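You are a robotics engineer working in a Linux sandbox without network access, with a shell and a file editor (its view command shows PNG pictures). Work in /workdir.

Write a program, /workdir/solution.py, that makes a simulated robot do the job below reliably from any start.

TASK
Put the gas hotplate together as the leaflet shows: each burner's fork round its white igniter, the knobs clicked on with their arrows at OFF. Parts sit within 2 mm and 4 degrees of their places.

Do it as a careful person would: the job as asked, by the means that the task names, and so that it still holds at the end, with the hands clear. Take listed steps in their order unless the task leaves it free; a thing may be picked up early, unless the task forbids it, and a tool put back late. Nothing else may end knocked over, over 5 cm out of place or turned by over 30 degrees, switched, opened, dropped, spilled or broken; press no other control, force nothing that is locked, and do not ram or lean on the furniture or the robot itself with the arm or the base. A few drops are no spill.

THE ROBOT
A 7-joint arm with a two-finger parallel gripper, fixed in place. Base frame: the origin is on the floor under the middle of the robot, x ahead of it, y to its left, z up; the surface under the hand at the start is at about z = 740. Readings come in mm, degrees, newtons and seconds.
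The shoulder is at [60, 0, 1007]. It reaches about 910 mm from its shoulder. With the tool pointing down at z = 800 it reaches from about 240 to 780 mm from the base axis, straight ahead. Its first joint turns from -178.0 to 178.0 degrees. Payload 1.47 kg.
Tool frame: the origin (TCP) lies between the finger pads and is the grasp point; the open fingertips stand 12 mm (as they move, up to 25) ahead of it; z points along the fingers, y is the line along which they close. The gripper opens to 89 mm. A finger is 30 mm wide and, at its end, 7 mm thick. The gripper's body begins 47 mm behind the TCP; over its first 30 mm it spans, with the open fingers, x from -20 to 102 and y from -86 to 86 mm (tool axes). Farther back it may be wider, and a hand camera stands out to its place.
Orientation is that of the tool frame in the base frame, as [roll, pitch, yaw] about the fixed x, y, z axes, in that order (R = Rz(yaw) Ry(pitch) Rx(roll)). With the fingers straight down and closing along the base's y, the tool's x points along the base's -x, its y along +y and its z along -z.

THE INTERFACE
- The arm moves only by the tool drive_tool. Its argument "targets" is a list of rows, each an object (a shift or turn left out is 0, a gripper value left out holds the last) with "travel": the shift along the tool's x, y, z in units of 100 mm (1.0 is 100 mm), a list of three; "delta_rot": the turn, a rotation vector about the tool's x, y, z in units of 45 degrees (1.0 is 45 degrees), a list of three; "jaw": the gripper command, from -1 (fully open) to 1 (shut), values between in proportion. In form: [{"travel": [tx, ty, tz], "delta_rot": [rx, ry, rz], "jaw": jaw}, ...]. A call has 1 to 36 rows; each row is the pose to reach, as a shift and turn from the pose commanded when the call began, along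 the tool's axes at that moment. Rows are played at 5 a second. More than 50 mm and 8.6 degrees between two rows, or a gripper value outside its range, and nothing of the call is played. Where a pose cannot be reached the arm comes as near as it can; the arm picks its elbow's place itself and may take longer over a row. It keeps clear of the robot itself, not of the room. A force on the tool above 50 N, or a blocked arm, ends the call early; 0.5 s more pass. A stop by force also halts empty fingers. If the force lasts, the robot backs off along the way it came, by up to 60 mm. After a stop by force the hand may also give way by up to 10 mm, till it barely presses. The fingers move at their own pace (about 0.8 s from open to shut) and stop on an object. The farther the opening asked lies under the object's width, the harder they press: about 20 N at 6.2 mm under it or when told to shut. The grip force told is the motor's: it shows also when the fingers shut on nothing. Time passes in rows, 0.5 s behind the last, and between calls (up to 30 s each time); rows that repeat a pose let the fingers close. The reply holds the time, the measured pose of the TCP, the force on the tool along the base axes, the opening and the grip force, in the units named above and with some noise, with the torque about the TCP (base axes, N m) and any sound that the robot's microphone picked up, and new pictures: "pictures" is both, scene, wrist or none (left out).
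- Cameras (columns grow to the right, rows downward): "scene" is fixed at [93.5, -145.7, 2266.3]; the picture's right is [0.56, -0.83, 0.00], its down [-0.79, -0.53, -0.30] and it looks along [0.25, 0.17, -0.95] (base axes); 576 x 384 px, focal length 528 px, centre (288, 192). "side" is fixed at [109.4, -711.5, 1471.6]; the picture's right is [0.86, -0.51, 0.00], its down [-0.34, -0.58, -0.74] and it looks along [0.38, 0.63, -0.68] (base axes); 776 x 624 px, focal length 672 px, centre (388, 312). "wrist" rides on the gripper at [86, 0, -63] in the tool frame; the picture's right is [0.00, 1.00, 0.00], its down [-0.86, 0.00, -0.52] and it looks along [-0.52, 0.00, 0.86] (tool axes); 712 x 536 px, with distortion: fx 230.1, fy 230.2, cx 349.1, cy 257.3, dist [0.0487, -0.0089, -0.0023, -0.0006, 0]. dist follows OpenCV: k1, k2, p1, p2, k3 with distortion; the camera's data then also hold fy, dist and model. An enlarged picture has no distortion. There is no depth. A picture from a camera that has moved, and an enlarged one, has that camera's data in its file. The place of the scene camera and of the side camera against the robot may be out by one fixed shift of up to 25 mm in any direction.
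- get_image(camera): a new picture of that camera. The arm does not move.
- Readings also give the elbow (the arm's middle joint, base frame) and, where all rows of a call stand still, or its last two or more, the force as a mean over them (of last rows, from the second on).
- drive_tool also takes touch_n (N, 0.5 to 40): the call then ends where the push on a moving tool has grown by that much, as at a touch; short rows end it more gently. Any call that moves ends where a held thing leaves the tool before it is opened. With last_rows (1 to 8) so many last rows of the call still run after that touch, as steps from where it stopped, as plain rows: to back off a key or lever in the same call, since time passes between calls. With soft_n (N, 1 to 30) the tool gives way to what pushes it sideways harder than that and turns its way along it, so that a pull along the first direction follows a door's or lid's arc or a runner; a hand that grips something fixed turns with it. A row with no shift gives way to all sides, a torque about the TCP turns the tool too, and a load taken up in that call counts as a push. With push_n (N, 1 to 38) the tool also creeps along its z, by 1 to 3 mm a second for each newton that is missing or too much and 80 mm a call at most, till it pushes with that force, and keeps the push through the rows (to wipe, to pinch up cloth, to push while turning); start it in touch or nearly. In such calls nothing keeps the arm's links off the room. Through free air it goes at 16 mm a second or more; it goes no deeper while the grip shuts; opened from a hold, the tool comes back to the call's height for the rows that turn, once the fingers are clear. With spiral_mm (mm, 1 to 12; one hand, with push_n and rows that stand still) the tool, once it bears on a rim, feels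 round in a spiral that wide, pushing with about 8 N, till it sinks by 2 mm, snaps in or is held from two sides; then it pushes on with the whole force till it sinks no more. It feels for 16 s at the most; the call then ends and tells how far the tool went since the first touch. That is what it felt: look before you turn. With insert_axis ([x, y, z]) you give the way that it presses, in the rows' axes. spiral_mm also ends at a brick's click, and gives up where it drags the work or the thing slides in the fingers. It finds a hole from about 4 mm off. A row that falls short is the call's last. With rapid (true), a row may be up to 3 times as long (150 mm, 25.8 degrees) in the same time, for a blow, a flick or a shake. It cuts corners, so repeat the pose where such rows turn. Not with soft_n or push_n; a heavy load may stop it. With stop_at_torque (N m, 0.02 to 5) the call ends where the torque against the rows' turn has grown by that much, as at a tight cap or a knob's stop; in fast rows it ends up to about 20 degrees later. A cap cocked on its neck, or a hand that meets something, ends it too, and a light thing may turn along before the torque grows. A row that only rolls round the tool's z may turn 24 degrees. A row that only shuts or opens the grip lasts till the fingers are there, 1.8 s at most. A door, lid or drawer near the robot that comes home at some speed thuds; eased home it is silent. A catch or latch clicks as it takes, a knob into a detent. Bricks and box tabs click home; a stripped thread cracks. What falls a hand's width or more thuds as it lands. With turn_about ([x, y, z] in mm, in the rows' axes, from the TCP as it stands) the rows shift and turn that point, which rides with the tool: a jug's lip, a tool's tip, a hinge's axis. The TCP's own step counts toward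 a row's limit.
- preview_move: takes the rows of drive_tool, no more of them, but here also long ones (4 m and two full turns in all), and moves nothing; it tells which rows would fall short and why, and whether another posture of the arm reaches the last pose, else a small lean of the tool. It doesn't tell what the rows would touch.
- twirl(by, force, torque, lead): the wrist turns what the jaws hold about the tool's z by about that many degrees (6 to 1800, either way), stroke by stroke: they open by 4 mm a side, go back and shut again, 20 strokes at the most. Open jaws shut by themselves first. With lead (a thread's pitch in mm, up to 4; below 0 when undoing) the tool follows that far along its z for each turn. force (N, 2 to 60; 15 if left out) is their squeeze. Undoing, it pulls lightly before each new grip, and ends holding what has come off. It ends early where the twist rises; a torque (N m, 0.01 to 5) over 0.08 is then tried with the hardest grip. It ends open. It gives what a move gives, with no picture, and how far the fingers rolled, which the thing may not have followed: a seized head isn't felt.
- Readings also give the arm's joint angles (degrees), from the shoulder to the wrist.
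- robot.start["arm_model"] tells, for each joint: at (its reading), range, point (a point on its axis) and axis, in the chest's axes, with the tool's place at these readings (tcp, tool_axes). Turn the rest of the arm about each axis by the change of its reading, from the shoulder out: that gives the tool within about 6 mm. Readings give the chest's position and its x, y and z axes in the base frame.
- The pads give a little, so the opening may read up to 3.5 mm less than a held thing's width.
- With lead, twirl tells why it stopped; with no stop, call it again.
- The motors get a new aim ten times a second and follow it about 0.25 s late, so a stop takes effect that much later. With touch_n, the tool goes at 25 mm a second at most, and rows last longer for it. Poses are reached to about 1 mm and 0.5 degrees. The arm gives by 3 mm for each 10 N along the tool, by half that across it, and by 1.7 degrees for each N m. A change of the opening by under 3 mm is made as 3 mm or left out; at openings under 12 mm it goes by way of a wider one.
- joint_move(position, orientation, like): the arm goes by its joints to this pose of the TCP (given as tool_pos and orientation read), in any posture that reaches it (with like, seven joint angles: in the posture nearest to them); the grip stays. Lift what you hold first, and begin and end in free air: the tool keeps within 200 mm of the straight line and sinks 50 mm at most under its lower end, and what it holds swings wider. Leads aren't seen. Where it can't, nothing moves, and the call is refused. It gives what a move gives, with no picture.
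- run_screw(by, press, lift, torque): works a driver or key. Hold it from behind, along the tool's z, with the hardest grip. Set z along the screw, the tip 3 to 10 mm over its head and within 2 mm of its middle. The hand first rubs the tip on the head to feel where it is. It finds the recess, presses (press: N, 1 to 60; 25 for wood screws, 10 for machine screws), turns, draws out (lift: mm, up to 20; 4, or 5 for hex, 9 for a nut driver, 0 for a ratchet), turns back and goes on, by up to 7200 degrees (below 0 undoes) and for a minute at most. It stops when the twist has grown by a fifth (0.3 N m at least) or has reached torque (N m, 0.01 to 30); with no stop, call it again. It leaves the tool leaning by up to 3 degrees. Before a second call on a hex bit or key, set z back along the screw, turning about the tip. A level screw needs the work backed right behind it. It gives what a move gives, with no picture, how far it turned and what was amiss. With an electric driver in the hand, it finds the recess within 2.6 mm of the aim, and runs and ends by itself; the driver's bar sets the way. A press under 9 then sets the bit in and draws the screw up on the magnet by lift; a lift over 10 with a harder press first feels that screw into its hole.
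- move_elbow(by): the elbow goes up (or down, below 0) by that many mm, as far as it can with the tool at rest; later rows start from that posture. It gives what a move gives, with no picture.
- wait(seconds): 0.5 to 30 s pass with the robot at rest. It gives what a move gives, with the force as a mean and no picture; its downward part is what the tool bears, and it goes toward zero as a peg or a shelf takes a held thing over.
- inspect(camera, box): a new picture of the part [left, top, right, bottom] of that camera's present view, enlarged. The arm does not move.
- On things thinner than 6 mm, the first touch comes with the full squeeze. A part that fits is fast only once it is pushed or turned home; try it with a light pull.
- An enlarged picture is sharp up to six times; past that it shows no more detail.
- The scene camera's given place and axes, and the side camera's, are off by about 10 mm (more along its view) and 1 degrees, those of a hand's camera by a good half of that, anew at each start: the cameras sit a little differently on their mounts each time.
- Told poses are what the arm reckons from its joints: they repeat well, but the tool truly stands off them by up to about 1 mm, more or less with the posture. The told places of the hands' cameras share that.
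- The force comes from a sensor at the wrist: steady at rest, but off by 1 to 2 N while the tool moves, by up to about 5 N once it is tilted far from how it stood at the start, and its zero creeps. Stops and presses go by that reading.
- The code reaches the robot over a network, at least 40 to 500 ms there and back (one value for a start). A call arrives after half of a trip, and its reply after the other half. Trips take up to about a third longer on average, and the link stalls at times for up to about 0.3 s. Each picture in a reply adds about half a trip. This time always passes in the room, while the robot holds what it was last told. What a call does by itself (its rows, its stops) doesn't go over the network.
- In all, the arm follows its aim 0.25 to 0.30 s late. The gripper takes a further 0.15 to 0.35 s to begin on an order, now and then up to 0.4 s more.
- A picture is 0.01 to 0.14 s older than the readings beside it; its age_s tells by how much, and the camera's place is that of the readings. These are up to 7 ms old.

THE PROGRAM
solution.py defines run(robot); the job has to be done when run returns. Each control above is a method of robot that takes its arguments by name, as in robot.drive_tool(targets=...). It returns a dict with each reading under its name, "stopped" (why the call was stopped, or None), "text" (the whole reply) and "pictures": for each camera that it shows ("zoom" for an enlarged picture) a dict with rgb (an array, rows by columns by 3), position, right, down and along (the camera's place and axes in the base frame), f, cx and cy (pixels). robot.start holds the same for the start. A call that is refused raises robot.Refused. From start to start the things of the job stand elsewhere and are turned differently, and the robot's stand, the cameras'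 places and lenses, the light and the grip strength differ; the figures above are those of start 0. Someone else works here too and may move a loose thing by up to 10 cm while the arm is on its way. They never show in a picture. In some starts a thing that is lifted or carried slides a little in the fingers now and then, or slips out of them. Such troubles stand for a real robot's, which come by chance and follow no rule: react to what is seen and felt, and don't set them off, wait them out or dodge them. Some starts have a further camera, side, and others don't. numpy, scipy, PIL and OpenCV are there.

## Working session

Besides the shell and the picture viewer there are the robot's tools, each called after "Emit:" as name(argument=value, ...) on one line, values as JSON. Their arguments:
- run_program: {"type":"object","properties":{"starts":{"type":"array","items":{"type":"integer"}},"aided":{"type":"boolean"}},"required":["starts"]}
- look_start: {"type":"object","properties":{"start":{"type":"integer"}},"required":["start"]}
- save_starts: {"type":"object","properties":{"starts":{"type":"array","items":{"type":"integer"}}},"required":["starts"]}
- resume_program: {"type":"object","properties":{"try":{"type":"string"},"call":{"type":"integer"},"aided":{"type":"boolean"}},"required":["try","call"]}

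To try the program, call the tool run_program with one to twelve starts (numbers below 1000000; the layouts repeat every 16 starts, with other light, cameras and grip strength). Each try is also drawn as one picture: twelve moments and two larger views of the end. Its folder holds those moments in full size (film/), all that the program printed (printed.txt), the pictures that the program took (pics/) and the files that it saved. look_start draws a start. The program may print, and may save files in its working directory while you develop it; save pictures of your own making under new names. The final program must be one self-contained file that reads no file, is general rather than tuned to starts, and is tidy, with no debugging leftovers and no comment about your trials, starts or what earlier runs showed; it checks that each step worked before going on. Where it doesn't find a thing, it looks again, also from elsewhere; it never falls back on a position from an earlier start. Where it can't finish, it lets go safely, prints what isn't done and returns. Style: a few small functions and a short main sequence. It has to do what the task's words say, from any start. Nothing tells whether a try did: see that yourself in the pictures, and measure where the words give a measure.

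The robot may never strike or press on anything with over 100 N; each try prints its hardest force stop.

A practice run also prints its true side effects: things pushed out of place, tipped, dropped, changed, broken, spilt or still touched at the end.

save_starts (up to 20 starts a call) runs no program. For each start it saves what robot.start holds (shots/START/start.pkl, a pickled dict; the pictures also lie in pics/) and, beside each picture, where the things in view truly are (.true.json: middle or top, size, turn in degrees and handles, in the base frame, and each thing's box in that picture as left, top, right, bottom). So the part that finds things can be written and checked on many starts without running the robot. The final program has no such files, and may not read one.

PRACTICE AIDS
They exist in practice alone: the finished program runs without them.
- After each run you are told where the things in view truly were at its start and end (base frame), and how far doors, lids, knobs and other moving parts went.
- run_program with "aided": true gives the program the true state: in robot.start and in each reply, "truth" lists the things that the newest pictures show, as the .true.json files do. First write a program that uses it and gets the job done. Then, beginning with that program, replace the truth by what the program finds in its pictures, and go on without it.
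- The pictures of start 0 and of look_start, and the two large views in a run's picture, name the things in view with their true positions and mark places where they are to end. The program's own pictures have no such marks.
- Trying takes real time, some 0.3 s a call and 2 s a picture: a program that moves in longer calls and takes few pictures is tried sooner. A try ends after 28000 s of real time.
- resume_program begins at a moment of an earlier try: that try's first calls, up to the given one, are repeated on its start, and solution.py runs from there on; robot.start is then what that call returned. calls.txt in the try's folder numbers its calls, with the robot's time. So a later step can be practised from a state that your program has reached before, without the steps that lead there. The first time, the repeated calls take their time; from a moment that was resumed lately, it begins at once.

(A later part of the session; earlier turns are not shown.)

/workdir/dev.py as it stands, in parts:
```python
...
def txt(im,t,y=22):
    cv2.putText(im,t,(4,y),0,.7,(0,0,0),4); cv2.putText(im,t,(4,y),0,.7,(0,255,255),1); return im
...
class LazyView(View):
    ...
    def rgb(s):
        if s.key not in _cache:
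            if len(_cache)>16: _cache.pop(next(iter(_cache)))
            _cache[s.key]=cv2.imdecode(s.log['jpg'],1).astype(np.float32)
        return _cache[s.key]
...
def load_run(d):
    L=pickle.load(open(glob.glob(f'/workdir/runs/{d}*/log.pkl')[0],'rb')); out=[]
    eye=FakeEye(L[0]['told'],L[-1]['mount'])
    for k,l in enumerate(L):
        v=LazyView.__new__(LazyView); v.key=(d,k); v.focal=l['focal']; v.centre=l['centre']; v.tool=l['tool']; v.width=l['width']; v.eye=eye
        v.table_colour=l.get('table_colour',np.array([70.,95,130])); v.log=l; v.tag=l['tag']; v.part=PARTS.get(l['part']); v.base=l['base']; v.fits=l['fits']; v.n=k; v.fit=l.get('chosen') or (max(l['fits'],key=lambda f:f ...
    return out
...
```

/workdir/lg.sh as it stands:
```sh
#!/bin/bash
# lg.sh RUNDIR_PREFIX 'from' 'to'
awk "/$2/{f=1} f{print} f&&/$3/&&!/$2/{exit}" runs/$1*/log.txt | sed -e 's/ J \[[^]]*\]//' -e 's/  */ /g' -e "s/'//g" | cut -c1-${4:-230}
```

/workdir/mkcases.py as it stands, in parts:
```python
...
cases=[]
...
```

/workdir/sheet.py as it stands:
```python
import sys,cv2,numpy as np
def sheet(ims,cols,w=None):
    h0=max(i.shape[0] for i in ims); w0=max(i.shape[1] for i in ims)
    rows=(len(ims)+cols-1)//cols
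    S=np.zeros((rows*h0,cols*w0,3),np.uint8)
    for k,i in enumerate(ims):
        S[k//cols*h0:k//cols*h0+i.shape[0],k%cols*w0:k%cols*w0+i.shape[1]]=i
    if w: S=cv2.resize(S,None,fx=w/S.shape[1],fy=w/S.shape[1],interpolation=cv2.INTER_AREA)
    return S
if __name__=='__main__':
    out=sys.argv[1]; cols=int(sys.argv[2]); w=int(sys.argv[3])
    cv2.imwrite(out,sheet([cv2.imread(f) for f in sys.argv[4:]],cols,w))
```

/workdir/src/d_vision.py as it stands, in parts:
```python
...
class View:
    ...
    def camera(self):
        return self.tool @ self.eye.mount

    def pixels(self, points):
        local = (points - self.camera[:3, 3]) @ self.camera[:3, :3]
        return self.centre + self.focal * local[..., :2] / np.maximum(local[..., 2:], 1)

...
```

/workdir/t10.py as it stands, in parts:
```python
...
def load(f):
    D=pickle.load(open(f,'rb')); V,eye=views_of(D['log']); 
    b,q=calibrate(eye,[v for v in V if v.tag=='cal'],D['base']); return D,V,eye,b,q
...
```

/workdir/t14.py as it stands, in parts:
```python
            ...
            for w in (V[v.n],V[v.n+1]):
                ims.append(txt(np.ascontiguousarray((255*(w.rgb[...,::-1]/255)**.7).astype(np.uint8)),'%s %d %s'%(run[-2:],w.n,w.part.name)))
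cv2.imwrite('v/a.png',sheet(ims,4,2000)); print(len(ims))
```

```bash
cd /workdir && ./lg.sh 017_start101 '== large drip' 'find_again' 260 | head -30; ./lg.sh 017_start100 '== large grate' 'REFOUND' 260 | head -50
```

```text
== large drip ring
 plan tilt 0 roll 5 -> 1 cost 0
 . travel 22 15 ok [282.2, 482.1, 829.1] e [ 0.3 0.2 -0.2] F [0.3, -0.2, -0.2] w 15.2 G 0.1 t 72.1
 fit measure #11 q0.67 s3 d[ 0.1 1.6 0.8 -0. -0. 0. ] ERR [-0.9 0.6 1.1] tilt 0/0 [364.1 453.6 741.1]
 . pick_up 2 None ok [282.5, 483.6, 793.7] e [ 0.5 0.1 -0.4] F [0.1, 0.0, 0.0] w 15.2 G 0.0 t 74.4
 . pick_up 8 {touch_n: 5} None ok [281.7, 483.8, 769.6] e [-0.3 0.3 -0.5] F [0.1, -0.1, -0.1] w 15.2 G 0.0 t 76.9
 . pick_up 3 0 ok [281.8, 483.6, 769.7] e [-0.1 0. -0.3] F [0.2, -0.7, 0.0] w 1.6 G 24.5 t 79.1
 . travel 16 None NO [393.9, 256.6, 883.1] e [-0.3 -0.1 0.3] F [0.2, 0.1, -0.1] w 0.0 G 22.0 @ 15: the held thing left the tool t 82.8
!! travel the arm did not get to its goal: stopped in row 15: the held thing left the tool; the commanded pose is now the measured one
 . let_go 3 14 ok [393.6, 256.5, 883.2] e [-0.3 -0.1 0.1] F [0.1, -0.1, -0.2] w 14.0 G 0.0 t 85.0
 . let_go 8 None ok [394.0, 256.4, 943.3] e [ 0.2 -0.3 0.2] F [0.1, -0.1, -0.2] w 14.0 G 0.0 t 87.5
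 . travel 12 89 ok [449.2, 162.8, 980.0] e [ 0.3 -0.2 -0.3] F [-0.1, -0.2, -0.2] w 88.9 G 0.0 t 91.7
 . travel 14 89 ok [426.0, 177.4, 979.9] e [ 0. 0.3 -0.4] F [0.3, 0.0, -0.1] w 88.9 G 0.1 t 96.1
 . travel 14 89 ok [429.3, 203.4, 980.3] e [ 0.2 -0.4 0. ] F [0.0, -0.1, 0.0] w 88.9 G 0.0 t 100.5
 . travel 8 89 ok [434.1, 196.9, 924.3] e [-0. 0.2 -0.2] F [0.4, -0.1, -0.1] w 88.9 G 0.1 t 117.8
 . travel 14 89 ok [430.7, 170.3, 924.4] e [ 0.2 0.2 -0.1] F [0.1, -0.3, -0.3] w 88.9 G 0.1 t 122.2
 . travel 14 89 ok [453.4, 155.4, 924.8] e [ 0.4 -0.1 0.3] F [0.0, -0.1, 0.0] w 88.9 G 0.0 t 126.7
!! best_fit the large drip ring is not where it should be
 . travel 15 89 ok [329.9, 321.5, 1061.2] e [-0.1 -0.2 -0.8] F [0.2, 0.1, -0.1] w 88.9 G 0.0 t 132.3
 . travel 12 89 ok [440.3, 177.2, 1061.8] e [-0.3 -0.3 -0.2] F [-0.2, -0.1, -0.1] w 88.9 G 0.0 t 136.3
 . travel 12 89 ok [479.5, -0.4, 1062.0] e [-0.5 -0.4 0. ] F [0.2, 0.1, -0.1] w 88.9 G 0.1 t 140.3
 . travel 12 89 ok [440.9, -177.3, 1062.3] e [0.3 0.2 0.3] F [0.1, -0.2, -0.1] w 88.9 G 0.1 t 144.3
 . travel 12 89 ok [329.3, -321.6, 1062.9] e [-0.7 0.1 0.9] F [0.2, -0.2, 0.1] w 88.9 G 0.0 t 148.3
found [None, [380, -284], [698, 196], [842, -244], [450, 592], [694, 52], [768, -370], [328, 616], [714, -72], [632, -204], [630, 486], [600, -396], [420, -510], [372, -426], [310, -458]]
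!! find_again the large drip ring is not to be seen
== large grate
 . travel 11 None ok [477.8, -40.1, 1066.9] e [-0.3 0.2 -0.1] F [-0.6, 0.0, -0.5] w 64.0 G 0.0 t 469.5
 untwist [-11. -11. 5. 112. 1. 79. -1.] None
 plan tilt 12 roll 10 -> -29 cost 53
 . travel 25 19 ok [641.5, 454.3, 877.5] e [-0.7 -0.8 -0.5] F [-1.0, 0.1, -0.4] w 19.2 G 0.1 t 478.1
 fit measure #64 q0.87 s3 d[ 0.8 -0.6 -0.1 0. 0. -0.9] ERR [-1. 0.2 -0.6] tilt 0/0 yaw 0.1 [671. 486.2 739.6]
 . pick_up 2 None ok [642.5, 455.1, 841.7] e [-0.2 -0.6 -0.2] F [-0.9, 0.4, -0.4] w 19.2 G 0.0 t 479.6
 . pick_up 8 {touch_n: 5} None ok [642.9, 455.0, 818.1] e [ 0.2 -0.7 0.2] F [-0.7, 0.4, -0.2] w 19.2 G 0.1 t 481.8
 . pick_up 3 0 ok [642.6, 455.1, 817.7] e [-0.2 -0.4 -0.3] F [-1.6, 0.7, -0.5] w 6.9 G 28.5 t 483.4
 . set_down 7 None ok [642.5, 455.1, 877.9] e [-0.2 -0.3 0. ] F [-0.7, 0.3, -5.9] w 6.9 G 27.7 t 485.4
 fit measure_load #65 q0.86 s6 d[ 3.1 0.4 -1.4 0.1 -30.6 -0.2] ERR [-1.1 0.6 -0.2] tilt 31/31 yaw 0.1 [648.1 460.9 790.8]
 . travel 17 None ok [472.2, 194.5, 967.1] e [-0.8 -0.3 -1.2] F [-0.9, 0.3, -6.7] w 6.9 G 27.9 t 490.0
 fit measure_load #66 q0.84 s4 d[ 1.5 -0. -0.8 -0.4 -15.5 -0. ] ERR [-0.9 -0.1 -1.3] tilt 46/46 yaw 0.2 [462.7 194.1 882.4]
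 . set_down 4 None ok [507.6, 194.3, 971.9] e [ 0.6 -0. -0.5] F [-0.7, 0.6, -6.8] w 6.9 G 27.4 t 491.9
 . swing_level 9 {touch_n: 4} None NO [506.6, 194.7, 957.7] e [-0.2 0.4 3.4] F [-0.8, 0.5, -5.4] w 6.9 G 27.7 @ 9 TOUCH t 494.5
 . swing_level 16 {touch_n: 9} None NO [494.5, 194.1, 952.5] e [70.5 -1. 79.5] F [-1.6, 0.7, -5.2] w 6.9 G 27.7 @ 4 TOUCH t 496.1
 . set_down 36 {touch_n: 4} None NO [493.3, 194.0, 952.0] e [44.9 -0.7 54.2] F [-2.0, 1.1, -4.1] w 6.9 G 27.9 @ 4 TOUCH t 497.4
 . set_down 2 {push_n: 6, spiral_mm: 3} None ok [484.4, 193.7, 947.0] e [-8.9 -0.3 -5. ] F [-3.8, 4.2, -0.7] w 6.9 G 28.0 {the tool went since the first touch: [-8.6, -0.4, -4.9]} t 514.4
 . travel 10 None ok [416.7, 192.3, 893.6] e [-5.1 -2.8 -6.9] F [-0.4, 0.3, -5.2] w 6.9 G 28.1 t 517.0
 fit measure_load #67 q0.83 s4 d[ -3.9 0.1 3.4 0.5 -10.1 0. ] ERR [-0.7 -0.5 -0.6] tilt 7/7 yaw 0.3 [451.2 191.5 811.8]
 . set_down 2 None ok [427.0, 193.0, 907.9] e [-6.7 -2.2 -3.2] F [-12.0, -1.7, 2.1] w 6.9 G 27.8 t 518.6
 . swing_level 9 {touch_n: 4} None NO [427.4, 192.9, 908.9] e [-5.8 -2.3 16.5] F [-5.6, -0.6, -2.0] w 6.9 G 27.6 @ 2 TOUCH t 519.6
 . swing_level 16 {touch_n: 9} None NO [428.6, 193.6, 909.7] e [ 3.3 -1.7 32.3] F [-1.3, 0.0, -4.3] w 6.9 G 27.7 @ 1 TOUCH t 520.6
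 . set_down 19 {touch_n: 4} None NO [428.4, 193.0, 906.4] e [ 3.1 -2.3 33. ] F [-3.5, -0.7, -3.7] w 6.9 G 27.9 @ 4 TOUCH t 521.9
 . set_down 2 {push_n: 6, spiral_mm: 3} None NO [425.1, 192.7, 901.8] e [-3.3 -0.3 -4.6] F [-1.0, 0.2, -4.8] w 6.9 G 28.0 @ 2: it sank and bears again, or is held from two sides {the tool went since the first touch: [-3.3, -0.2, -4.5]} t 524.4
 . travel 8 None ok [423.6, 195.5, 906.6] e [-0.7 0.2 -0.8] F [-0.4, 0.3, -5.2] w 6.9 G 27.9 t 526.6
 fit measure_load #68 q0.86 s6 d[ -2.9 0.1 -3.1 0.1 -14.9 -0.1] ERR [-0.2 -0.1 -0.3] tilt 14/14 yaw 0.5 [446.6 194.9 823.9]
 . set_down 3 None ok [446.8, 195.6, 925.4] e [-0.7 0.4 1.6] F [-6.2, 0.0, -0.6] w 6.9 G 28.0 t 528.4
 . swing_level 10 {touch_n: 4} None NO [446.5, 195.5, 925.0] e [-1.1 0.3 19. ] F [-2.2, 0.0, -4.3] w 6.9 G 28.7 @ 3 TOUCH t 529.6
 . swing_level 16 {touch_n: 9} None NO [446.3, 195.5, 924.7] e [17.2 0.2 48.6] F [-2.1, 0.0, -3.4] w 6.9 G 27.5 @ 1 TOUCH t 530.7
 . set_down 28 {touch_n: 4} None NO [446.1, 195.5, 924.5] e [17. 0.2 52.4] F [-1.5, -0.6, -3.5] w 6.9 G 27.7 @ 3 TOUCH t 531.9
 . set_down 2 {push_n: 6, spiral_mm: 3} None NO [438.0, 195.9, 916.1] e [-8.1 0.4 -8.4] F [-2.4, -0.1, -3.7] w 6.9 G 27.6 @ 2: it sank and bears again, or is held from two sides {the tool went since the first touch: [-8.2, 0.1, -8.5]} t 536.6
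!! set_down the large grate does not go on to its seat
 . travel 19 None ok [646.2, 456.9, 833.1] e [ 1.6 -1.3 1.1] F [-0.9, 0.0, -6.7] w 6.9 G 28.3 t 541.8
 . put_back 36 {touch_n: 4} None NO [646.4, 457.8, 824.9] e [ 1.4 -0.1 100.1] F [-0.7, 0.4, -6.2] w 6.9 G 28.2 @ 5 TOUCH t 543.4
 . let_go 3 14 ok [646.4, 457.6, 825.0] e [ 0. -0.2 0.1] F [-0.8, 0.5, -0.2] w 13.6 G 0.0 t 545.8
 . let_go 7 None ok [646.4, 458.1, 885.6] e [ 0.4 -0. 0.7] F [-0.7, 0.1, -0.3] w 13.6 G 0.2 t 547.8
 . travel 15 89 ok [622.9, 417.6, 964.3] e [-0.1 0.1 0.9] F [-1.0, 0.7, -0.1] w 88.8 G 0.0 t 552.2
 . travel 17 89 ok [599.0, 427.6, 958.3] e [ 0.7 0.8 -0.2] F [-0.9, 0.3, -0.1] w 88.8 G 0.0 t 556.3
 . travel 17 89 ok [594.8, 453.3, 963.7] e [-0.1 0.3 0.3] F [-0.7, 0.3, -0.1] w 88.8 G 0.1 t 560.5
 . travel 10 89 ok [614.6, 466.7, 853.2] e [ 0. -0.6 0.1] F [-0.7, 0.3, -0.3] w 88.8 G 0.1 t 587.7
 . travel 17 89 ok [618.3, 441.2, 848.4] e [0.3 0.1 0.2] F [-0.8, 0.8, -0.3] w 88.8 G 0.0 t 591.8
 . travel 17 89 ok [642.7, 431.6, 853.0] e [ 0. -0.1 -0.1] F [-0.9, 0.4, -0.3] w 88.8 G 0.1 t 595.9
 fit find_nearby #74 q0.84 s3 d[-0.1 -0.2 0.2 -0. 0.1 -0. ] ERR [-0.9 -0.1 -0.7] tilt 0/0 yaw -0.3 [670. 481.9 739.5]
 REFOUND #74 [670. 481.9 739.5] ERR [-0.9 -0.1 -0.7] tilt 0/0 yaw -0.3
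```

```bash
cd /workdir && cat > t17.py <<'E'
from dev import *
import sys
# when did things truly move without being the part in work
for d in sorted(glob.glob(f'runs/{sys.argv[1]}*')):
    run=d[5:]; V=load_run(run); last={}; print('--',run)
    for v in V:
        for t in v.log['truth'] or []:
            if 'knob' in t['name']: continue
            c=np.array(t['centre']); n=t['name']
            if n in last and norm(c-last[n][0])>1.5 and n not in (v.log['part'],last[n][2]): print('  ',n,last[n][0],'->',c,'between',last[n][1],v.n,v.log['part'],v.tag)
            last[n]=(c,v.n,v.log['part'])
E
python t17.py 017; cat dbg/grate.py; diff <(cat src_v15/b_parts.py) src/b_parts.py | head -40
```

```text
-- 017_start100
   large flame ring [467. 195. 834.] -> [469. 195. 834.] between 112 113 large grate find_nearby
   black ring cap [467. 195. 843.] -> [470. 195. 843.] between 112 113 large grate find_nearby
-- 017_start101
   hotplate base [418.  79. 789.] -> [422.  72. 789.] between 11 12 large drip ring find_nearby
-- 017_start102
   inner burner disc [450. 133. 847.] -> [449. 135. 847.] between 45 46 black ring cap measure
-- 017_start103
   inner flame crown [473. 181. 836.] -> [474. 179. 836.] between 45 46 black ring cap measure
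   inner burner disc [474. 181. 847.] -> [474. 179. 847.] between 45 46 black ring cap measure
-- 017_start104
-- 017_start105
   inner burner disc [473. 181. 847.] -> [473. 179. 847.] between 52 53 black ring cap measure
-- 017_start106
-- 017_start107
   inner burner disc [474.  81. 847.] -> [474.  79. 847.] between 38 39 black ring cap measure
-- 017_start108
-- 017_start109
   inner burner disc [502. 146. 853.] -> [501. 152. 853.] between 52 53 black ring cap measure
-- 017_start110
   inner burner disc [458. 180. 847.] -> [460. 178. 847.] between 38 39 black ring cap measure
-- 017_start111

def _run(robot):
    job=Job(robot); arm=job.arm
    views=look_over_table(job); measure_hotplate(job,views); find_parts(job,views)
    p=job.parts[10]; _J[:]=[job,p.name]
    def tilt():
        job.eye.look(extent(p.shape,p.pose,30)); t=[t for t in robot.last['truth'] if t['name']==p.name][0]
        return t['tilt'],arm.width,arm.reply['gripper_force'],arm.reply['ft_force'][2]
    for kind,r,z,t in [(0,38,50,0),(0,42,50,0),(0,46,50,0),(0,56,50,0),(0,62,50,0),(0,52,52,0),(0,56,47,0),(0,40,55,0),(0,44,50,10),(0,35,50,0)]:
        w=7 if kind==0 else 52
        g=min((spin(a)@frame(r,0,z,0,0,180)@frame(0,0,0,180)@frame(0,0,0,0,t)@frame(0,0,-tip_depth(w)) for a in range(0,360,90)),key=lambda g:abs(wrist_roll(p.pose@g)))
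        travel(job,raised(p.pose@g,60),19 if kind==0 else 40); measure(job,p,(6,6,.3,0,0,3)); tool=p.pose@g
        ok=arm.go(raised(tool,22),step=20) and arm.go(tool,step=3,touch_n=5)
        arm.set_fingers(0 if kind==0 else 70); a=tilt()
        arm.follow(between(arm.aim,raised(tool,70),10)+[raised(tool,70)]*3); b=tilt()
        arm.follow([raised(tool,h) for h in (95,120,120,95,70,70)]+[frame(-d)@raised(tool,70) for d in (28,56,56,28,0,0,0,0,0,0,0,0)]); c=tilt()
        print(kind,r,z,t,ok,a,b,c)
        arm.go(raised(tool,1),step=4); arm.set_fingers(16 if kind==0 else 42); arm.go(raised(tool,60),step=12)
        measure(job,p,(12,12,.3,0,0,3))
88a89
>     gap: float = 0      # the fingers stop it this far over its seat
89a91
>     lost: bool = False
118,119c120,121
<         Part("large flame ring", flame_ring(48.6, 37.3, 17, 39.5), "brass", (36.3, 48), 17, (0, 41.3, 9.5), 14,
<              (*LARGE, 25.5), 22),
---
>         Part("large flame ring", flame_ring(48.6, 37.3, 17, 39.5), "brass", (36.3, 48), 17, (0, 41.3, 3), 14,
>              (*LARGE, 25.5), 22, gap=5),
123c125
<         Part("black ring cap", cap(50.8, 35), "black", (35, 50), 12, (0, 41.2, 8), 19, (*LARGE, 36.5), 19),
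---
>         Part("black ring cap", cap(50.8, 35), "black", (35, 50), 12, (0, 41.2, 4), 19, (*LARGE, 36.5), 19),
127a130,145
> 
> 
> def face_points(part):
>     """Points on the face that shows a part's colour, in its own frame."""
>     angle = np.radians(np.arange(0, 360, 4))
>     ways = np.c_[np.cos(angle), np.sin(angle)]
>     if part.period == 90:
>         ways /= abs(ways).max(axis=1, keepdims=True)
>     points = np.vstack([radius * ways for radius in np.arange(part.radii[0] + 3, part.radii[1] - 2, 5)])
>     return np.c_[points, np.full(len(points), part.face)]
> 
> 
> def solid_points(part):
>     """Points on a part's outside, in its own frame."""
>     points = np.vstack([part.shape[:, :4].reshape(-1, 3), face_points(part)])
>     return np.unique(np.vstack([points, points * (1, 1, 0)]).round(), axis=0)
```

```bash
cd /workdir && ./lg.sh 017_start109 '== black ring cap' '== small burner disc' 260;  ./lg.sh 017_start106 '== red gas' 'zzz' 200 | grep -v ' \. ' ; grep -h "measure_load" runs/017*/log.txt | grep -E "tilt ([3-9]|[1-9][0-9])/" | cut -c1-150 | wc -l; for d in runs/017*; do echo $d $(awk '/== large grate/{f=1} /== small grate/{print "| small"} /== red/{f=0} f&&/fit measure_load/{match($0,/tilt [0-9]+/); print substr($0,RSTART+5,RLENGTH-5)} f&&/plan/{print "(plan",$3")"} f&&/pick_up 3 0/{match($0,/G [0-9.]+/); print substr($0,RSTART,RLENGTH)}' $d/log.txt); done
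```

```text
== black ring cap
 plan tilt 0 roll -85 -> -4 cost 11
 . travel 21 31 ok [739.3, -59.0, 830.0] e [0.5 1. 0.3] F [0.9, -0.1, -0.7] w 30.4 G 0.0 t 394.8
 fit measure #51 q0.91 s3 d[ 4.3 0.5 -0.1 -0. 0. -0. ] ERR [-0.7 -0.5 0.1] tilt 0/0 [784.3 -59.5 740.1]
 . pick_up 2 None ok [743.3, -58.9, 793.9] e [0.2 0.6 0.3] F [0.8, 0.2, -0.4] w 30.4 G 0.1 t 396.4
 . pick_up 9 {touch_n: 5} None ok [742.9, -58.9, 770.1] e [-0.2 0.6 0.5] F [0.7, -0.2, -0.6] w 30.4 G 0.1 t 398.9
 . pick_up 3 0 ok [742.9, -58.9, 770.2] e [-0.1 0.4 0.5] F [0.5, 0.4, -0.1] w 18.8 G 28.2 t 400.8
 . travel 19 None ok [507.5, 105.5, 902.4] e [ 0.3 -0.1 0.6] F [0.7, 0.3, -3.2] w 18.8 G 27.6 t 405.3
 fit measure_load #52 q0.88 s4 d[-0. -0.1 0.2 0. -0.1 -0. ] ERR [ 0.1 -0.5 0.1] tilt 0/0 [501.1 146.5 872.1]
 . set_down 2 None ok [507.9, 105.3, 888.3] e [ 0.7 -0.3 0.3] F [1.1, 0.2, -3.5] w 18.8 G 27.9 t 406.9
 . set_down 13 {touch_n: 4} None NO [508.0, 105.5, 866.3] e [ 0.8 -0.1 3.3] F [0.9, 0.4, -2.7] w 18.8 G 27.8 @ 13 TOUCH t 410.5
 down [-0.1 -0.8 -0.6 0.1 -0.2 -0.1]
 . let_go 3 25 ok [507.6, 106.2, 866.3] e [-0.4 0.7 0. ] F [1.0, 0.4, -0.4] w 25.5 G 0.1 t 412.1
 . let_go 7 None ok [507.0, 105.8, 926.3] e [-1. 0.4 0. ] F [0.8, 0.0, -0.6] w 25.5 G 0.0 t 414.2
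 fit measure #53 q0.81 s2 d[-0. -1.1 -0.6 0. -0.1 -0. ] ERR [-0.1 -0.3 0.1] tilt 0/0 [501.9 146.7 836.1]
 seated True [ -0.2 1.1 -0.6 -0.1 -0. -170. ]
== small burner disc
== red gas knob
 fit measure_turn #53 q0.85 s4 d[ 2.1 4.4 0. 0. -0. 11.1] ERR [-0.1 0.2 -0.2] tilt 0/0 yaw 0.1 [ 404.9 -508.8 740.2]
 plan tilt 0 roll 13 -> -41 cost 2
 fit measure #54 q0.87 s3 d[-0. 0.2 0. 0. -0. 0. ] ERR [ 0.1 0. -0.2] tilt 0/0 yaw 0.2 [ 405.1 -509. 740.2]
 fit measure_load #55 q0.94 s4 d[-0. 0.4 -0.5 0.1 0.3 0.1] ERR [ 0.2 -0.5 0.9] tilt 0/0 yaw -0.2 [321.3 229.5 833.3]
 down [-0.4 0.3 1.7 0.1 0. 0.2]
 fit measure #56 q0.90 s2 d[-0.1 0.2 0.5 0.4 0. 0.3] ERR [-0.1 -0.2 0.2] tilt 0/0 yaw 0.4 [322. 229.8 803.6]
 seated True [-0.1 0.2 0.5 0.4 0. 0.3]
== red gas knob
 fit measure_turn #57 q0.83 s4 d[-2.2 0.8 0. -0. 0. 34.7] ERR [-0.6 -0.3 -0.2] tilt 0/0 yaw -1.3 [ 285.4 -402.3 740.2]
 plan tilt 0 roll -79 -> -26 cost 4
 fit measure #58 q0.82 s3 d[ 0.3 -0.2 0.1 0. -0. 0.9] ERR [-0.6 0. -0.1] tilt 0/0 yaw -0.4 [ 285.4 -402. 740.3]
 fit measure_load #59 q0.92 s4 d[ 0.1 0.9 -0.3 -0.1 0.1 0.3] ERR [-0. -0.1 0.2] tilt 0/0 yaw -0.4 [322. 128.8 832.6]
 down [-0. 0.2 1.5 0.1 -0.1 -0. ]
 fit measure #60 q0.90 s2 d[-0.1 0. 0.1 0.3 -0. 0.2] ERR [-0.2 -0.1 -0. ] tilt 0/0 yaw 0.3 [321.9 129.9 803.4]
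 seated True [-0.1 0. 0.1 0.3 -0. 0.2]
== red gas knob
 fit measure_turn #61 q0.83 s4 d[-1.2 -2.5 0. 0. -0. -1.8] ERR [-0.2 -0.5 -0.2] tilt 0/0 yaw 0.2 [ 310.8 -458.5 740.2]
 plan tilt 0 roll 150 -> 12 cost 66
 fit measure #62 q0.82 s3 d[ 0.7 0.2 -0. 0. -0. -0.2] ERR [ 0.5 -0.3 -0.2] tilt 0/0 yaw 0.0 [ 311.5 -458.3 740.2]
!! travel the arm did not get to its goal: stopped in row 11: the held thing left the tool; the commanded pose is now the measured one
 fit find_nearby #68 q0.48 s12 d[-14.2 0.2 -9.8 -17.8 -29.6 -14.9] ERR [-2.7 -6. 3.4] tilt 30/0 yaw -0.0 [316.6 117.8 808.6]
 REFOUND #68 [316.6 117.8 808.6] ERR [-2.7 -6. 3.4] tilt 30/0 yaw -0.0
 plan tilt 0 roll -21 -> 12 cost 130
 fit measure #69 q0.36 s12 d[-0.4 -0.8 0. -0. 0. -5.7] ERR [-3.5 -5.6 3.4] tilt 30/0 yaw -5.2 [315.8 118.1 808.6]
!! pick_up the fingers met something on their way to the red gas knob
 fit find_nearby #75 q0.87 s3 d[ 0.1 0.1 0.4 3. -0.3 -23.1] ERR [-0.2 0. 0.1] tilt 0/0 yaw 0.8 [321.8 130.1 803.5]
 REFOUND #75 [321.8 130.1 803.5] ERR [-0.2 0. 0.1] tilt 0/0 yaw 0.8
 plan tilt 0 roll -26 -> 12 cost 36
 fit measure #76 q0.91 s3 d[ 0.2 0.5 -0. 0. -0. -0.2] ERR [ 0.3 -0.1 0.1] tilt 0/0 yaw 0.6 [322.3 129.9 803.5]
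 fit measure_load #77 q0.92 s4 d[-0. 0.1 -0.3 0.1 0.1 0. ] ERR [ 0.1 -0.5 0.3] tilt 0/0 yaw 0.1 [323.1 -55.5 833.7]
 down [-0.2 0.3 1.6 0. 0.2 -0.1]
 fit measure #78 q0.89 s2 d[-0.2 0.3 -0.1 0.4 0. -0.1] ERR [ 0.4 -0. -0. ] tilt 0/0 yaw 0.0 [322.5 -55. 803.4]
 seated True [-0.2 0.3 -0.1 0.4 0. -0.1]
36
runs/017_start100 (plan 12) 31 46 7 14 (plan 12) 31 46 7 12 (plan 12) 31 46 7 9 (plan 12) 32 46 10 11 (plan 12) 30 45 9 0 (plan 12) 31 (plan 0) 28 28 | small (plan 0) 0 0
runs/017_start101
runs/017_start102
runs/017_start103 (plan 0) 0 1 | small (plan 0) 0 0
runs/017_start104 (plan 0) 0 0 | small (plan 0) 0 0
runs/017_start105 (plan 0) 0 0 | small (plan 0) 0 0
runs/017_start106 (plan 0) 0 1 | small (plan 0) 0 0
runs/017_start107 (plan 0) 1 3 | small (plan 0) 0 0
runs/017_start108
runs/017_start109 (plan 0) 0 0 | small (plan 0) 0 0
runs/017_start110 (plan 0) 0 1 | small (plan 0) 0 0
runs/017_start111 (plan 0) 1 3 | small (plan 0) 1 1
```

```bash
cd /workdir && cat > t18.py <<'E'
from dev import *
ims=[]
for run,ids in (('017_start109',(46,47,49,50)),('017_start102',(42,43,49)),('017_start101',(13,)),('017_start100',(66,67)),('017_start106',(64,65))):
    V=load_run(run)
    for k in ids:
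        v=V[k]; im=np.ascontiguousarray((255*(v.rgb[...,::-1]/255)**.6).astype(np.uint8)); ims.append(txt(im,'%s %d %s'%(run[-3:],k,v.tag)))
        if run=='017_start102' and k==49: print([(round(f['q'],2),f['pose'][:3,3]) for f in v.fits])
cv2.imwrite('v/a.png',sheet(ims,4,2000))
import collections
Q=collections.defaultdict(list)
for d in sorted(glob.glob('runs/017*')):
    V=load_run(d[5:])
    for v in V:
        if v.tag=='measure' and len(v.fits)==2 and v.fits[0]['spread'][2]==1.5: Q[v.part.name].append('%.2f/%.2f'%(v.fits[0]['q'],v.fits[1]['q']))
for k,q in Q.items(): print(k,' '.join(q[:14]).replace('0.','.'))
E
python t18.py
```

```text
[(np.float32(0.63), array([ 455.67, -101.86,  836.18])), (np.float32(0.91), array([ 459.39, -104.56,  860.14]))]
large drip ring .60/.60 .67/.68 .58/.59 .60/.61 .63/.62 .70/.70 .67/.68 .61/.61 .66/.67 .69/.68 .71/.70
small drip ring .63/.63 .64/.62 .63/.63 .53/.58 .62/.61 .63/.62 .72/.73 .61/.62 .65/.65 .65/.64 .66/.66
large burner body .89/.87 .96/.95 .88/.88 .83/.82 .94/.94 .90/.89 .89/.84 .97/.97 .89/.90 .97/.97 .97/.97
small burner body .89/.90 .92/.92 .97/.97 .92/.92 .91/.91 .85/.84 .87/.87 .90/.91 .90/.90 .89/.89 .90/.90
inner flame crown .75/.74 .77/.77 .70/.69 .67/.67 .74/.73 .72/.71 .71/.72 .73/.75 .71/.69 .77/.78 .81/.80
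large flame ring .63/.63 .63/.63 .58/.59 .58/.57 .61/.61 .64/.64 .58/.59 .61/.61 .64/.56 .64/.64 .66/.67
small flame ring .75/.76 .69/.69 .63/.58 .69/.69 .63/.58 .72/.72 .70/.69 .70/.72 .71/.71 .71/.59 .68/.66
inner burner disc .96/.96 .96/.96 .96/.96 .95/.95 .96/.96 .95/.95 .98/.98 .98/.98 .98/.98 .97/.97 .96/.96
black ring cap .77/.77 .79/.78 .85/.85 .85/.85 .88/.88 .86/.86 .89/.89 .83/.84 .81/.81 .85/.83 .81/.81
small burner disc .77/.77 .63/.91 .76/.77 .85/.83 .79/.81 .62/.54 .73/.73 .44/.94 .41/.52 .92/.92 .51/.93
large grate .73/.72 .81/.80 .78/.79 .80/.80 .79/.79 .77/.77 .79/.79 .77/.76 .78/.78
small grate .74/.74 .70/.69 .85/.85 .76/.75 .74/.74 .69/.68 .82/.82 .72/.72 .73/.72
red gas knob .88/.86 .88/.88 .82/.82 .89/.89 .88/.89 .87/.87 .88/.88 .88/.88 .81/.80 .88/.88 .89/.89 .88/.88 .90/.89 .90/.90
```

View /workdir/v/a.png

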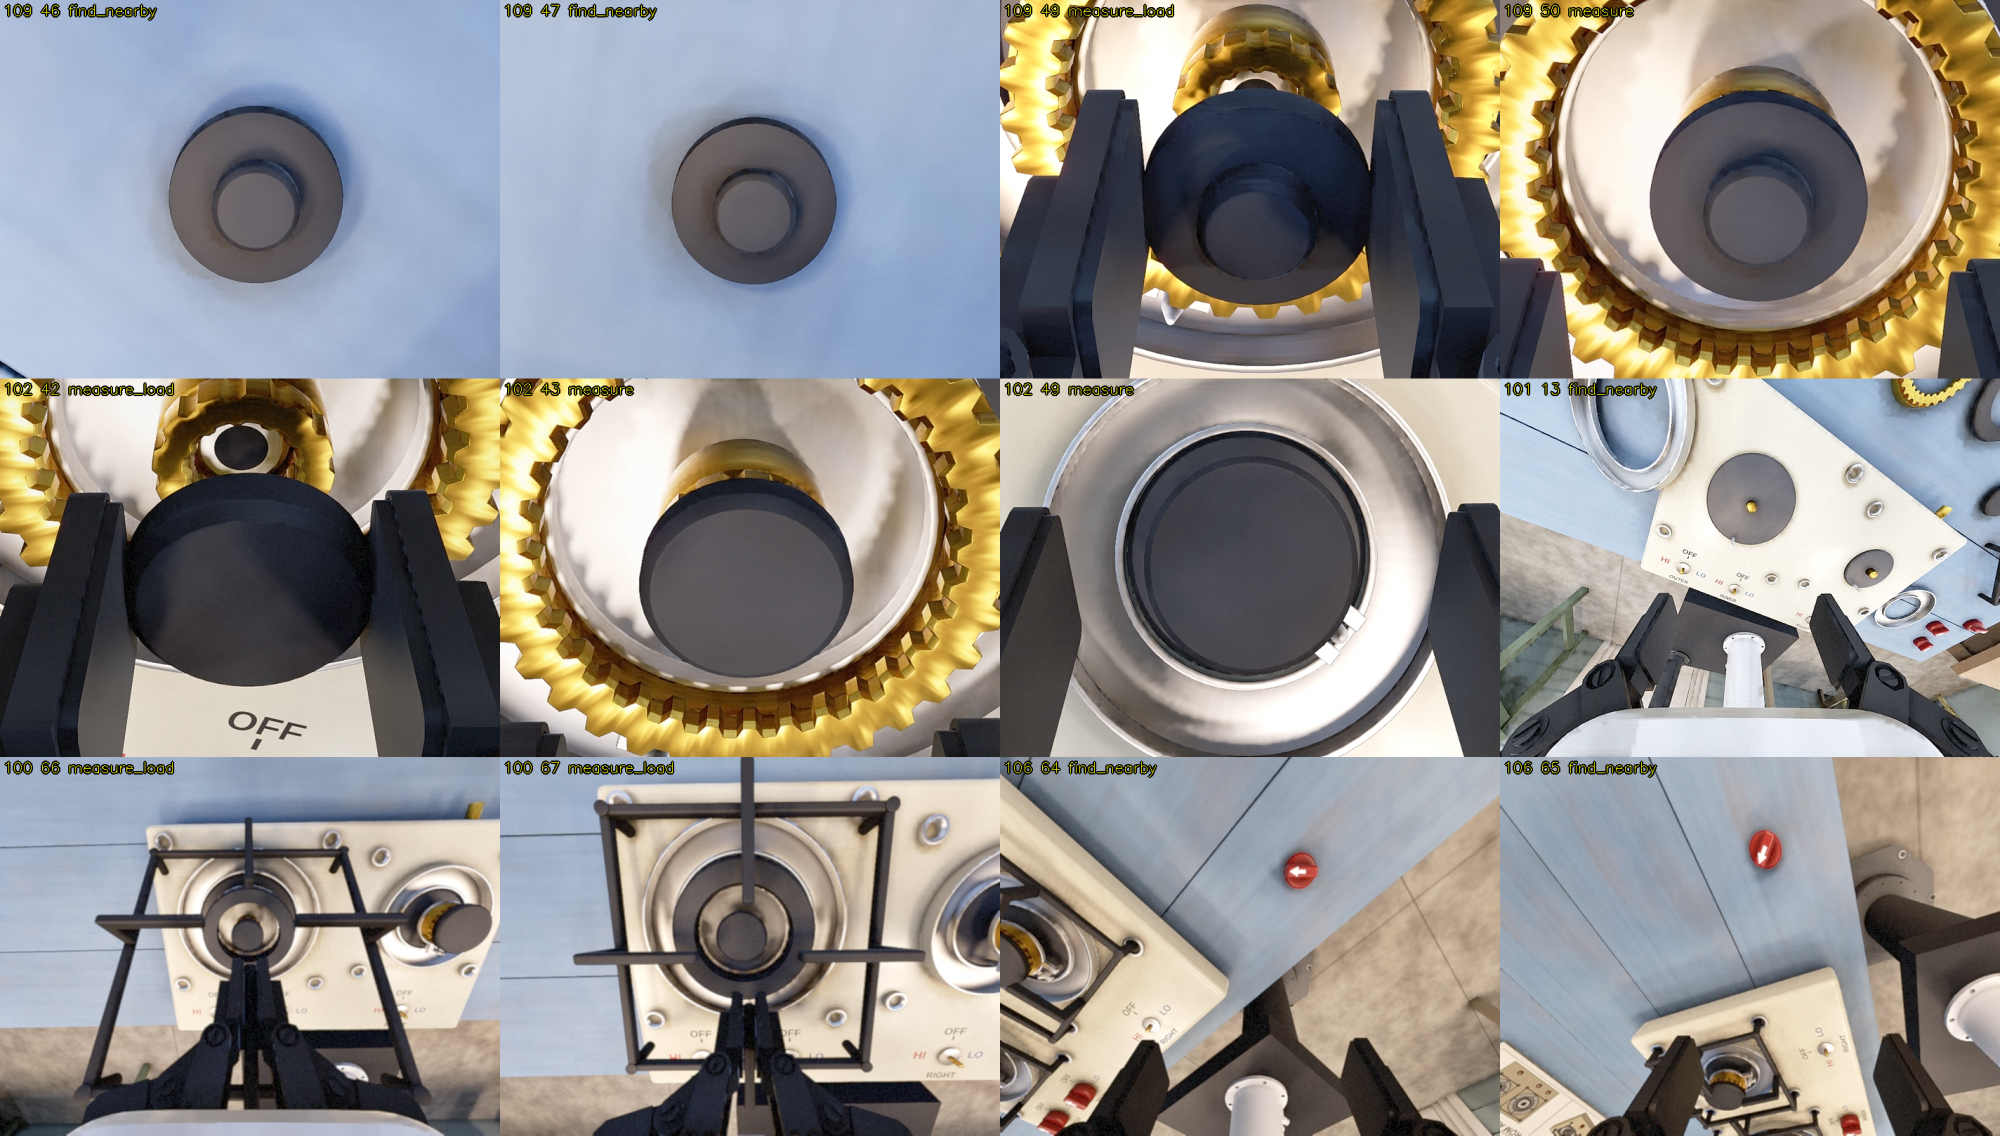

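```bash
cd /workdir && python mkcases.py 015 016 017 2>&1 | tail -12; python - <<'E'
import pickle,collections
C=pickle.load(open('/workdir/cases.pkl','rb')); D=collections.defaultdict(list)
for i,c in enumerate(C): D[c['truth']['name']].append('%d:%d%s'%(i,c['truth']['tilt'],'' if c['close'] else '*'))
for k,v in D.items(): print(k,' '.join(v))
print(C[0])
E
```

```text
016_start22 93 small flame ring not in view
017_start109 42 inner burner disc not in view
93 73
large drip ring 0:2 18:4 33:0 34:0 53:6 79:23*
small drip ring 1:29 19:4 35:0 54:5
large burner body 2:0 3:0 20:27 36:0 55:180
small burner body 4:47* 21:0 37:0* 38:47 56:0* 82:0 84:24
inner flame crown 5:31 22:0 39:0 57:44 58:0 70:0 85:0
large flame ring 6:180 23:31 40:6 41:6 59:64* 80:0 89:0
inner burner disc 7:0 25:0 45:24* 61:180 71:0 72:0
black ring cap 8:9* 26:45* 46:40* 62:9 63:0*
small burner disc 9:0* 10:0* 27:74 47:180 64:0* 81:0* 88:0* 90:0 92:0
large grate 11:20 12:19 13:19 28:2 48:24 65:0 73:0 74:0 75:0 76:0 77:0 78:27
small grate 14:0 29:26 49:2 66:0
red gas knob 15:0 16:5 17:0 30:125* 31:0 32:6 50:90* 51:90* 52:0* 67:0 68:0 69:6 83:0 86:0* 87:0 91:0
small flame ring 24:15 42:0 43:0 44:0 60:7
{'run': '016_start22', 'wide': [12, 13, 14], 'close': [15, 16, 17], 'truth': {'name': 'large drip ring', 'centre': [449.0, 138.0, 811.0], 'size': [178.0, 178.0, 14.0], 'yaw': -119.0, 'tilt': 2, 'foot_top_z': [799.0, 823.0]}}
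```

```bash
cd /workdir && cat > t19.py <<'E'
from dev import *
C=pickle.load(open('cases.pkl','rb')); ims=[]
for i in (55,6,47,27,30,50,59,4,46,26,57,1):
    c=C[i]; V=load_run(c['run']); ids=c['close'] or c['wide']; t=c['truth']; R=max(t['size'])*.75
    for k in ids[:3:2] if i in(55,6,47,27) else ids[1:2]:
        v=V[k]; p=v.pixels(np.array([t['centre']]))[0]; r=R*v.focal/norm(v.camera[:3,3]-t['centre'])
        M=np.array([[200/r,0,200-p[0]*200/r],[0,200/r,200-p[1]*200/r]])
        im=cv2.warpAffine((255*(v.rgb[...,::-1]/255)**.7).astype(np.uint8),M,(400,400),flags=cv2.INTER_CUBIC); ims.append(txt(np.ascontiguousarray(im),'%d %s'%(i,t['tilt'])))
cv2.imwrite('v/a.png',sheet(ims,6,2100))
E
python t19.py
```

```text
(no output)
```

View /workdir/v/a.png

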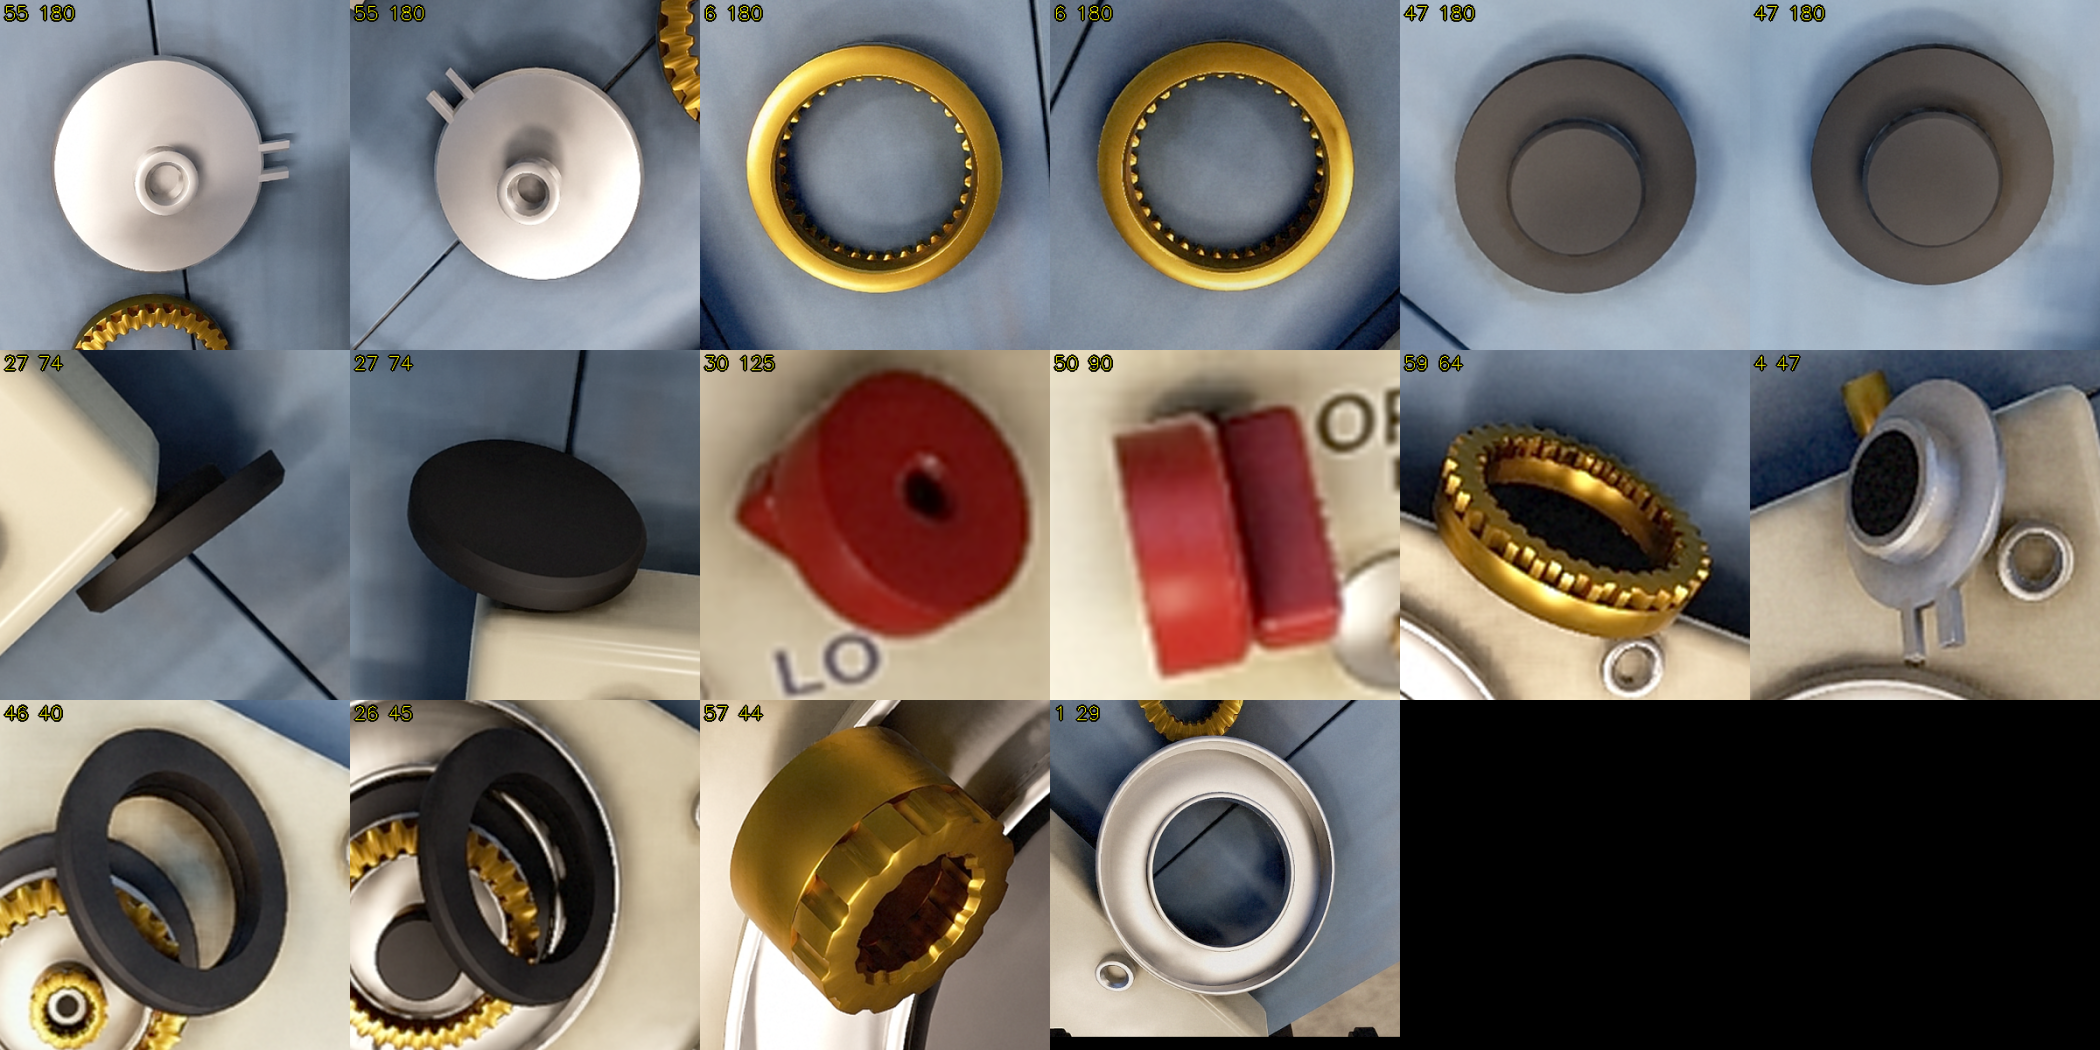

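```bash
cd /workdir && ls runs/017_start101/film; sed -n '30,42p' runs/017_start101/calls.txt | cut -c1-200; ./lg.sh 017_start104 'press_home' 'REFOUND' 240 | head -3;  grep -B8 -A1 "does not click" runs/017_start104/log.txt | sed -e 's/ J \[[^]]*\]//' -e 's/  */ /g' | cut -c1-220; python - <<'E'
import cv2,glob
from sheet import sheet
f=sorted(glob.glob('runs/017_start101/film/*'))
ims=[cv2.imread(x) for x in f]; print([i.shape for i in ims][:2])
cv2.imwrite('v/a.png',sheet(ims[2:5],3,1800))
E
```

```text
00_0s.png
01_22s.png
02_44s.png
03_59s.png
04_85s.png
05_118s.png
06_144s.png
07_177s.png
08_214s.png
09_243s.png
10_289s.png
11_333s.png
30 87.5 s drive_tool
31 91.7 s drive_tool
32 92.1 s inspect
33 96.1 s drive_tool
34 96.5 s inspect
35 100.5 s drive_tool
36 100.9 s inspect
37 117.8 s drive_tool
38 118.2 s inspect
39 122.2 s drive_tool
40 122.7 s inspect
41 126.7 s drive_tool
42 127.1 s inspect
 . press_home 13 {touch_n: 30} None NO [303.2, 186.9, 843.3] e [ 0.3 -0.2 22.5] F [0.5, -0.5, -3.1] w 12.0 G 27.4 @ 8 TOUCH {heard: snap} t 404.2
 . let_go 3 18 ok [303.2, 186.8, 844.3] e [ 0. -0.1 1. ] F [0.0, -0.3, 0.2] w 18.0 G 0.1 t 405.8
 . let_go 8 None ok [302.7, 187.7, 904.1] e [-0.5 0.4 0.6] F [0.3, -0.5, -0.1] w 18.0 G 0.1 t 408.0
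 . travel 19 None ok [293.4, -97.3, 872.3] e [0.3 0. 0.4] F [0.4, -0.4, 0.0] w 12.0 G 27.8 t 467.4
 fit measure_load #61 q0.92 s4 d[-0.1 0.4 -0.2 -0. 0.5 0.3] ERR [-0.1 -0.2 0. ] tilt 0/0 yaw -0.2 [294. -97.1 833.4]
 . set_down 2 None ok [293.7, -97.2, 857.6] e [ 0.3 -0.3 -0.1] F [-0.3, -0.7, -0.2] w 12.0 G 27.7 t 468.8
 . set_down 10 {'touch_n': 4} None NO [293.8, -97.4, 849.1] e [ 0.4 -0.5 11.4] F [1.0, -1.6, -0.6] w 12.0 G 27.9 @ 7 TOUCH t 470.7
 . set_down 2 {'push_n': 6, 'spiral_mm': 3} None NO [294.0, -98.2, 842.6] e [ 0.2 -0.8 -6.5] F [0.6, -0.7, -0.2] w 12.0 G 27.4 @ 2: it sank and bears again, or is held from two sides {'the tool went since the first touch
 down [ 1.4 1. 0.9 0.5 -0.1 -0. ]
 . press_home 12 {'touch_n': 30} None NO [294.0, -98.2, 842.6] e [ 0. -0. 24.] F [-3.6, 1.0, 5.9] w 12.0 G 28.0 @ 7 TOUCH t 480.3
 . press_home 12 {'touch_n': 40} None NO [294.1, -98.2, 842.1] e [ 0.1 0. 23.5] F [-2.5, 0.7, 6.1] w 12.0 G 27.6 @ 9 TOUCH t 482.6
!! press_home the knob does not click on
 . travel 20 None ok [348.9, -469.8, 794.6] e [-0.6 -0.1 -0.1] F [0.3, -0.3, -0.2] w 12.0 G 27.8 {'heard': 'pop'} t 487.2
[(400, 640, 3), (400, 640, 3)]
```

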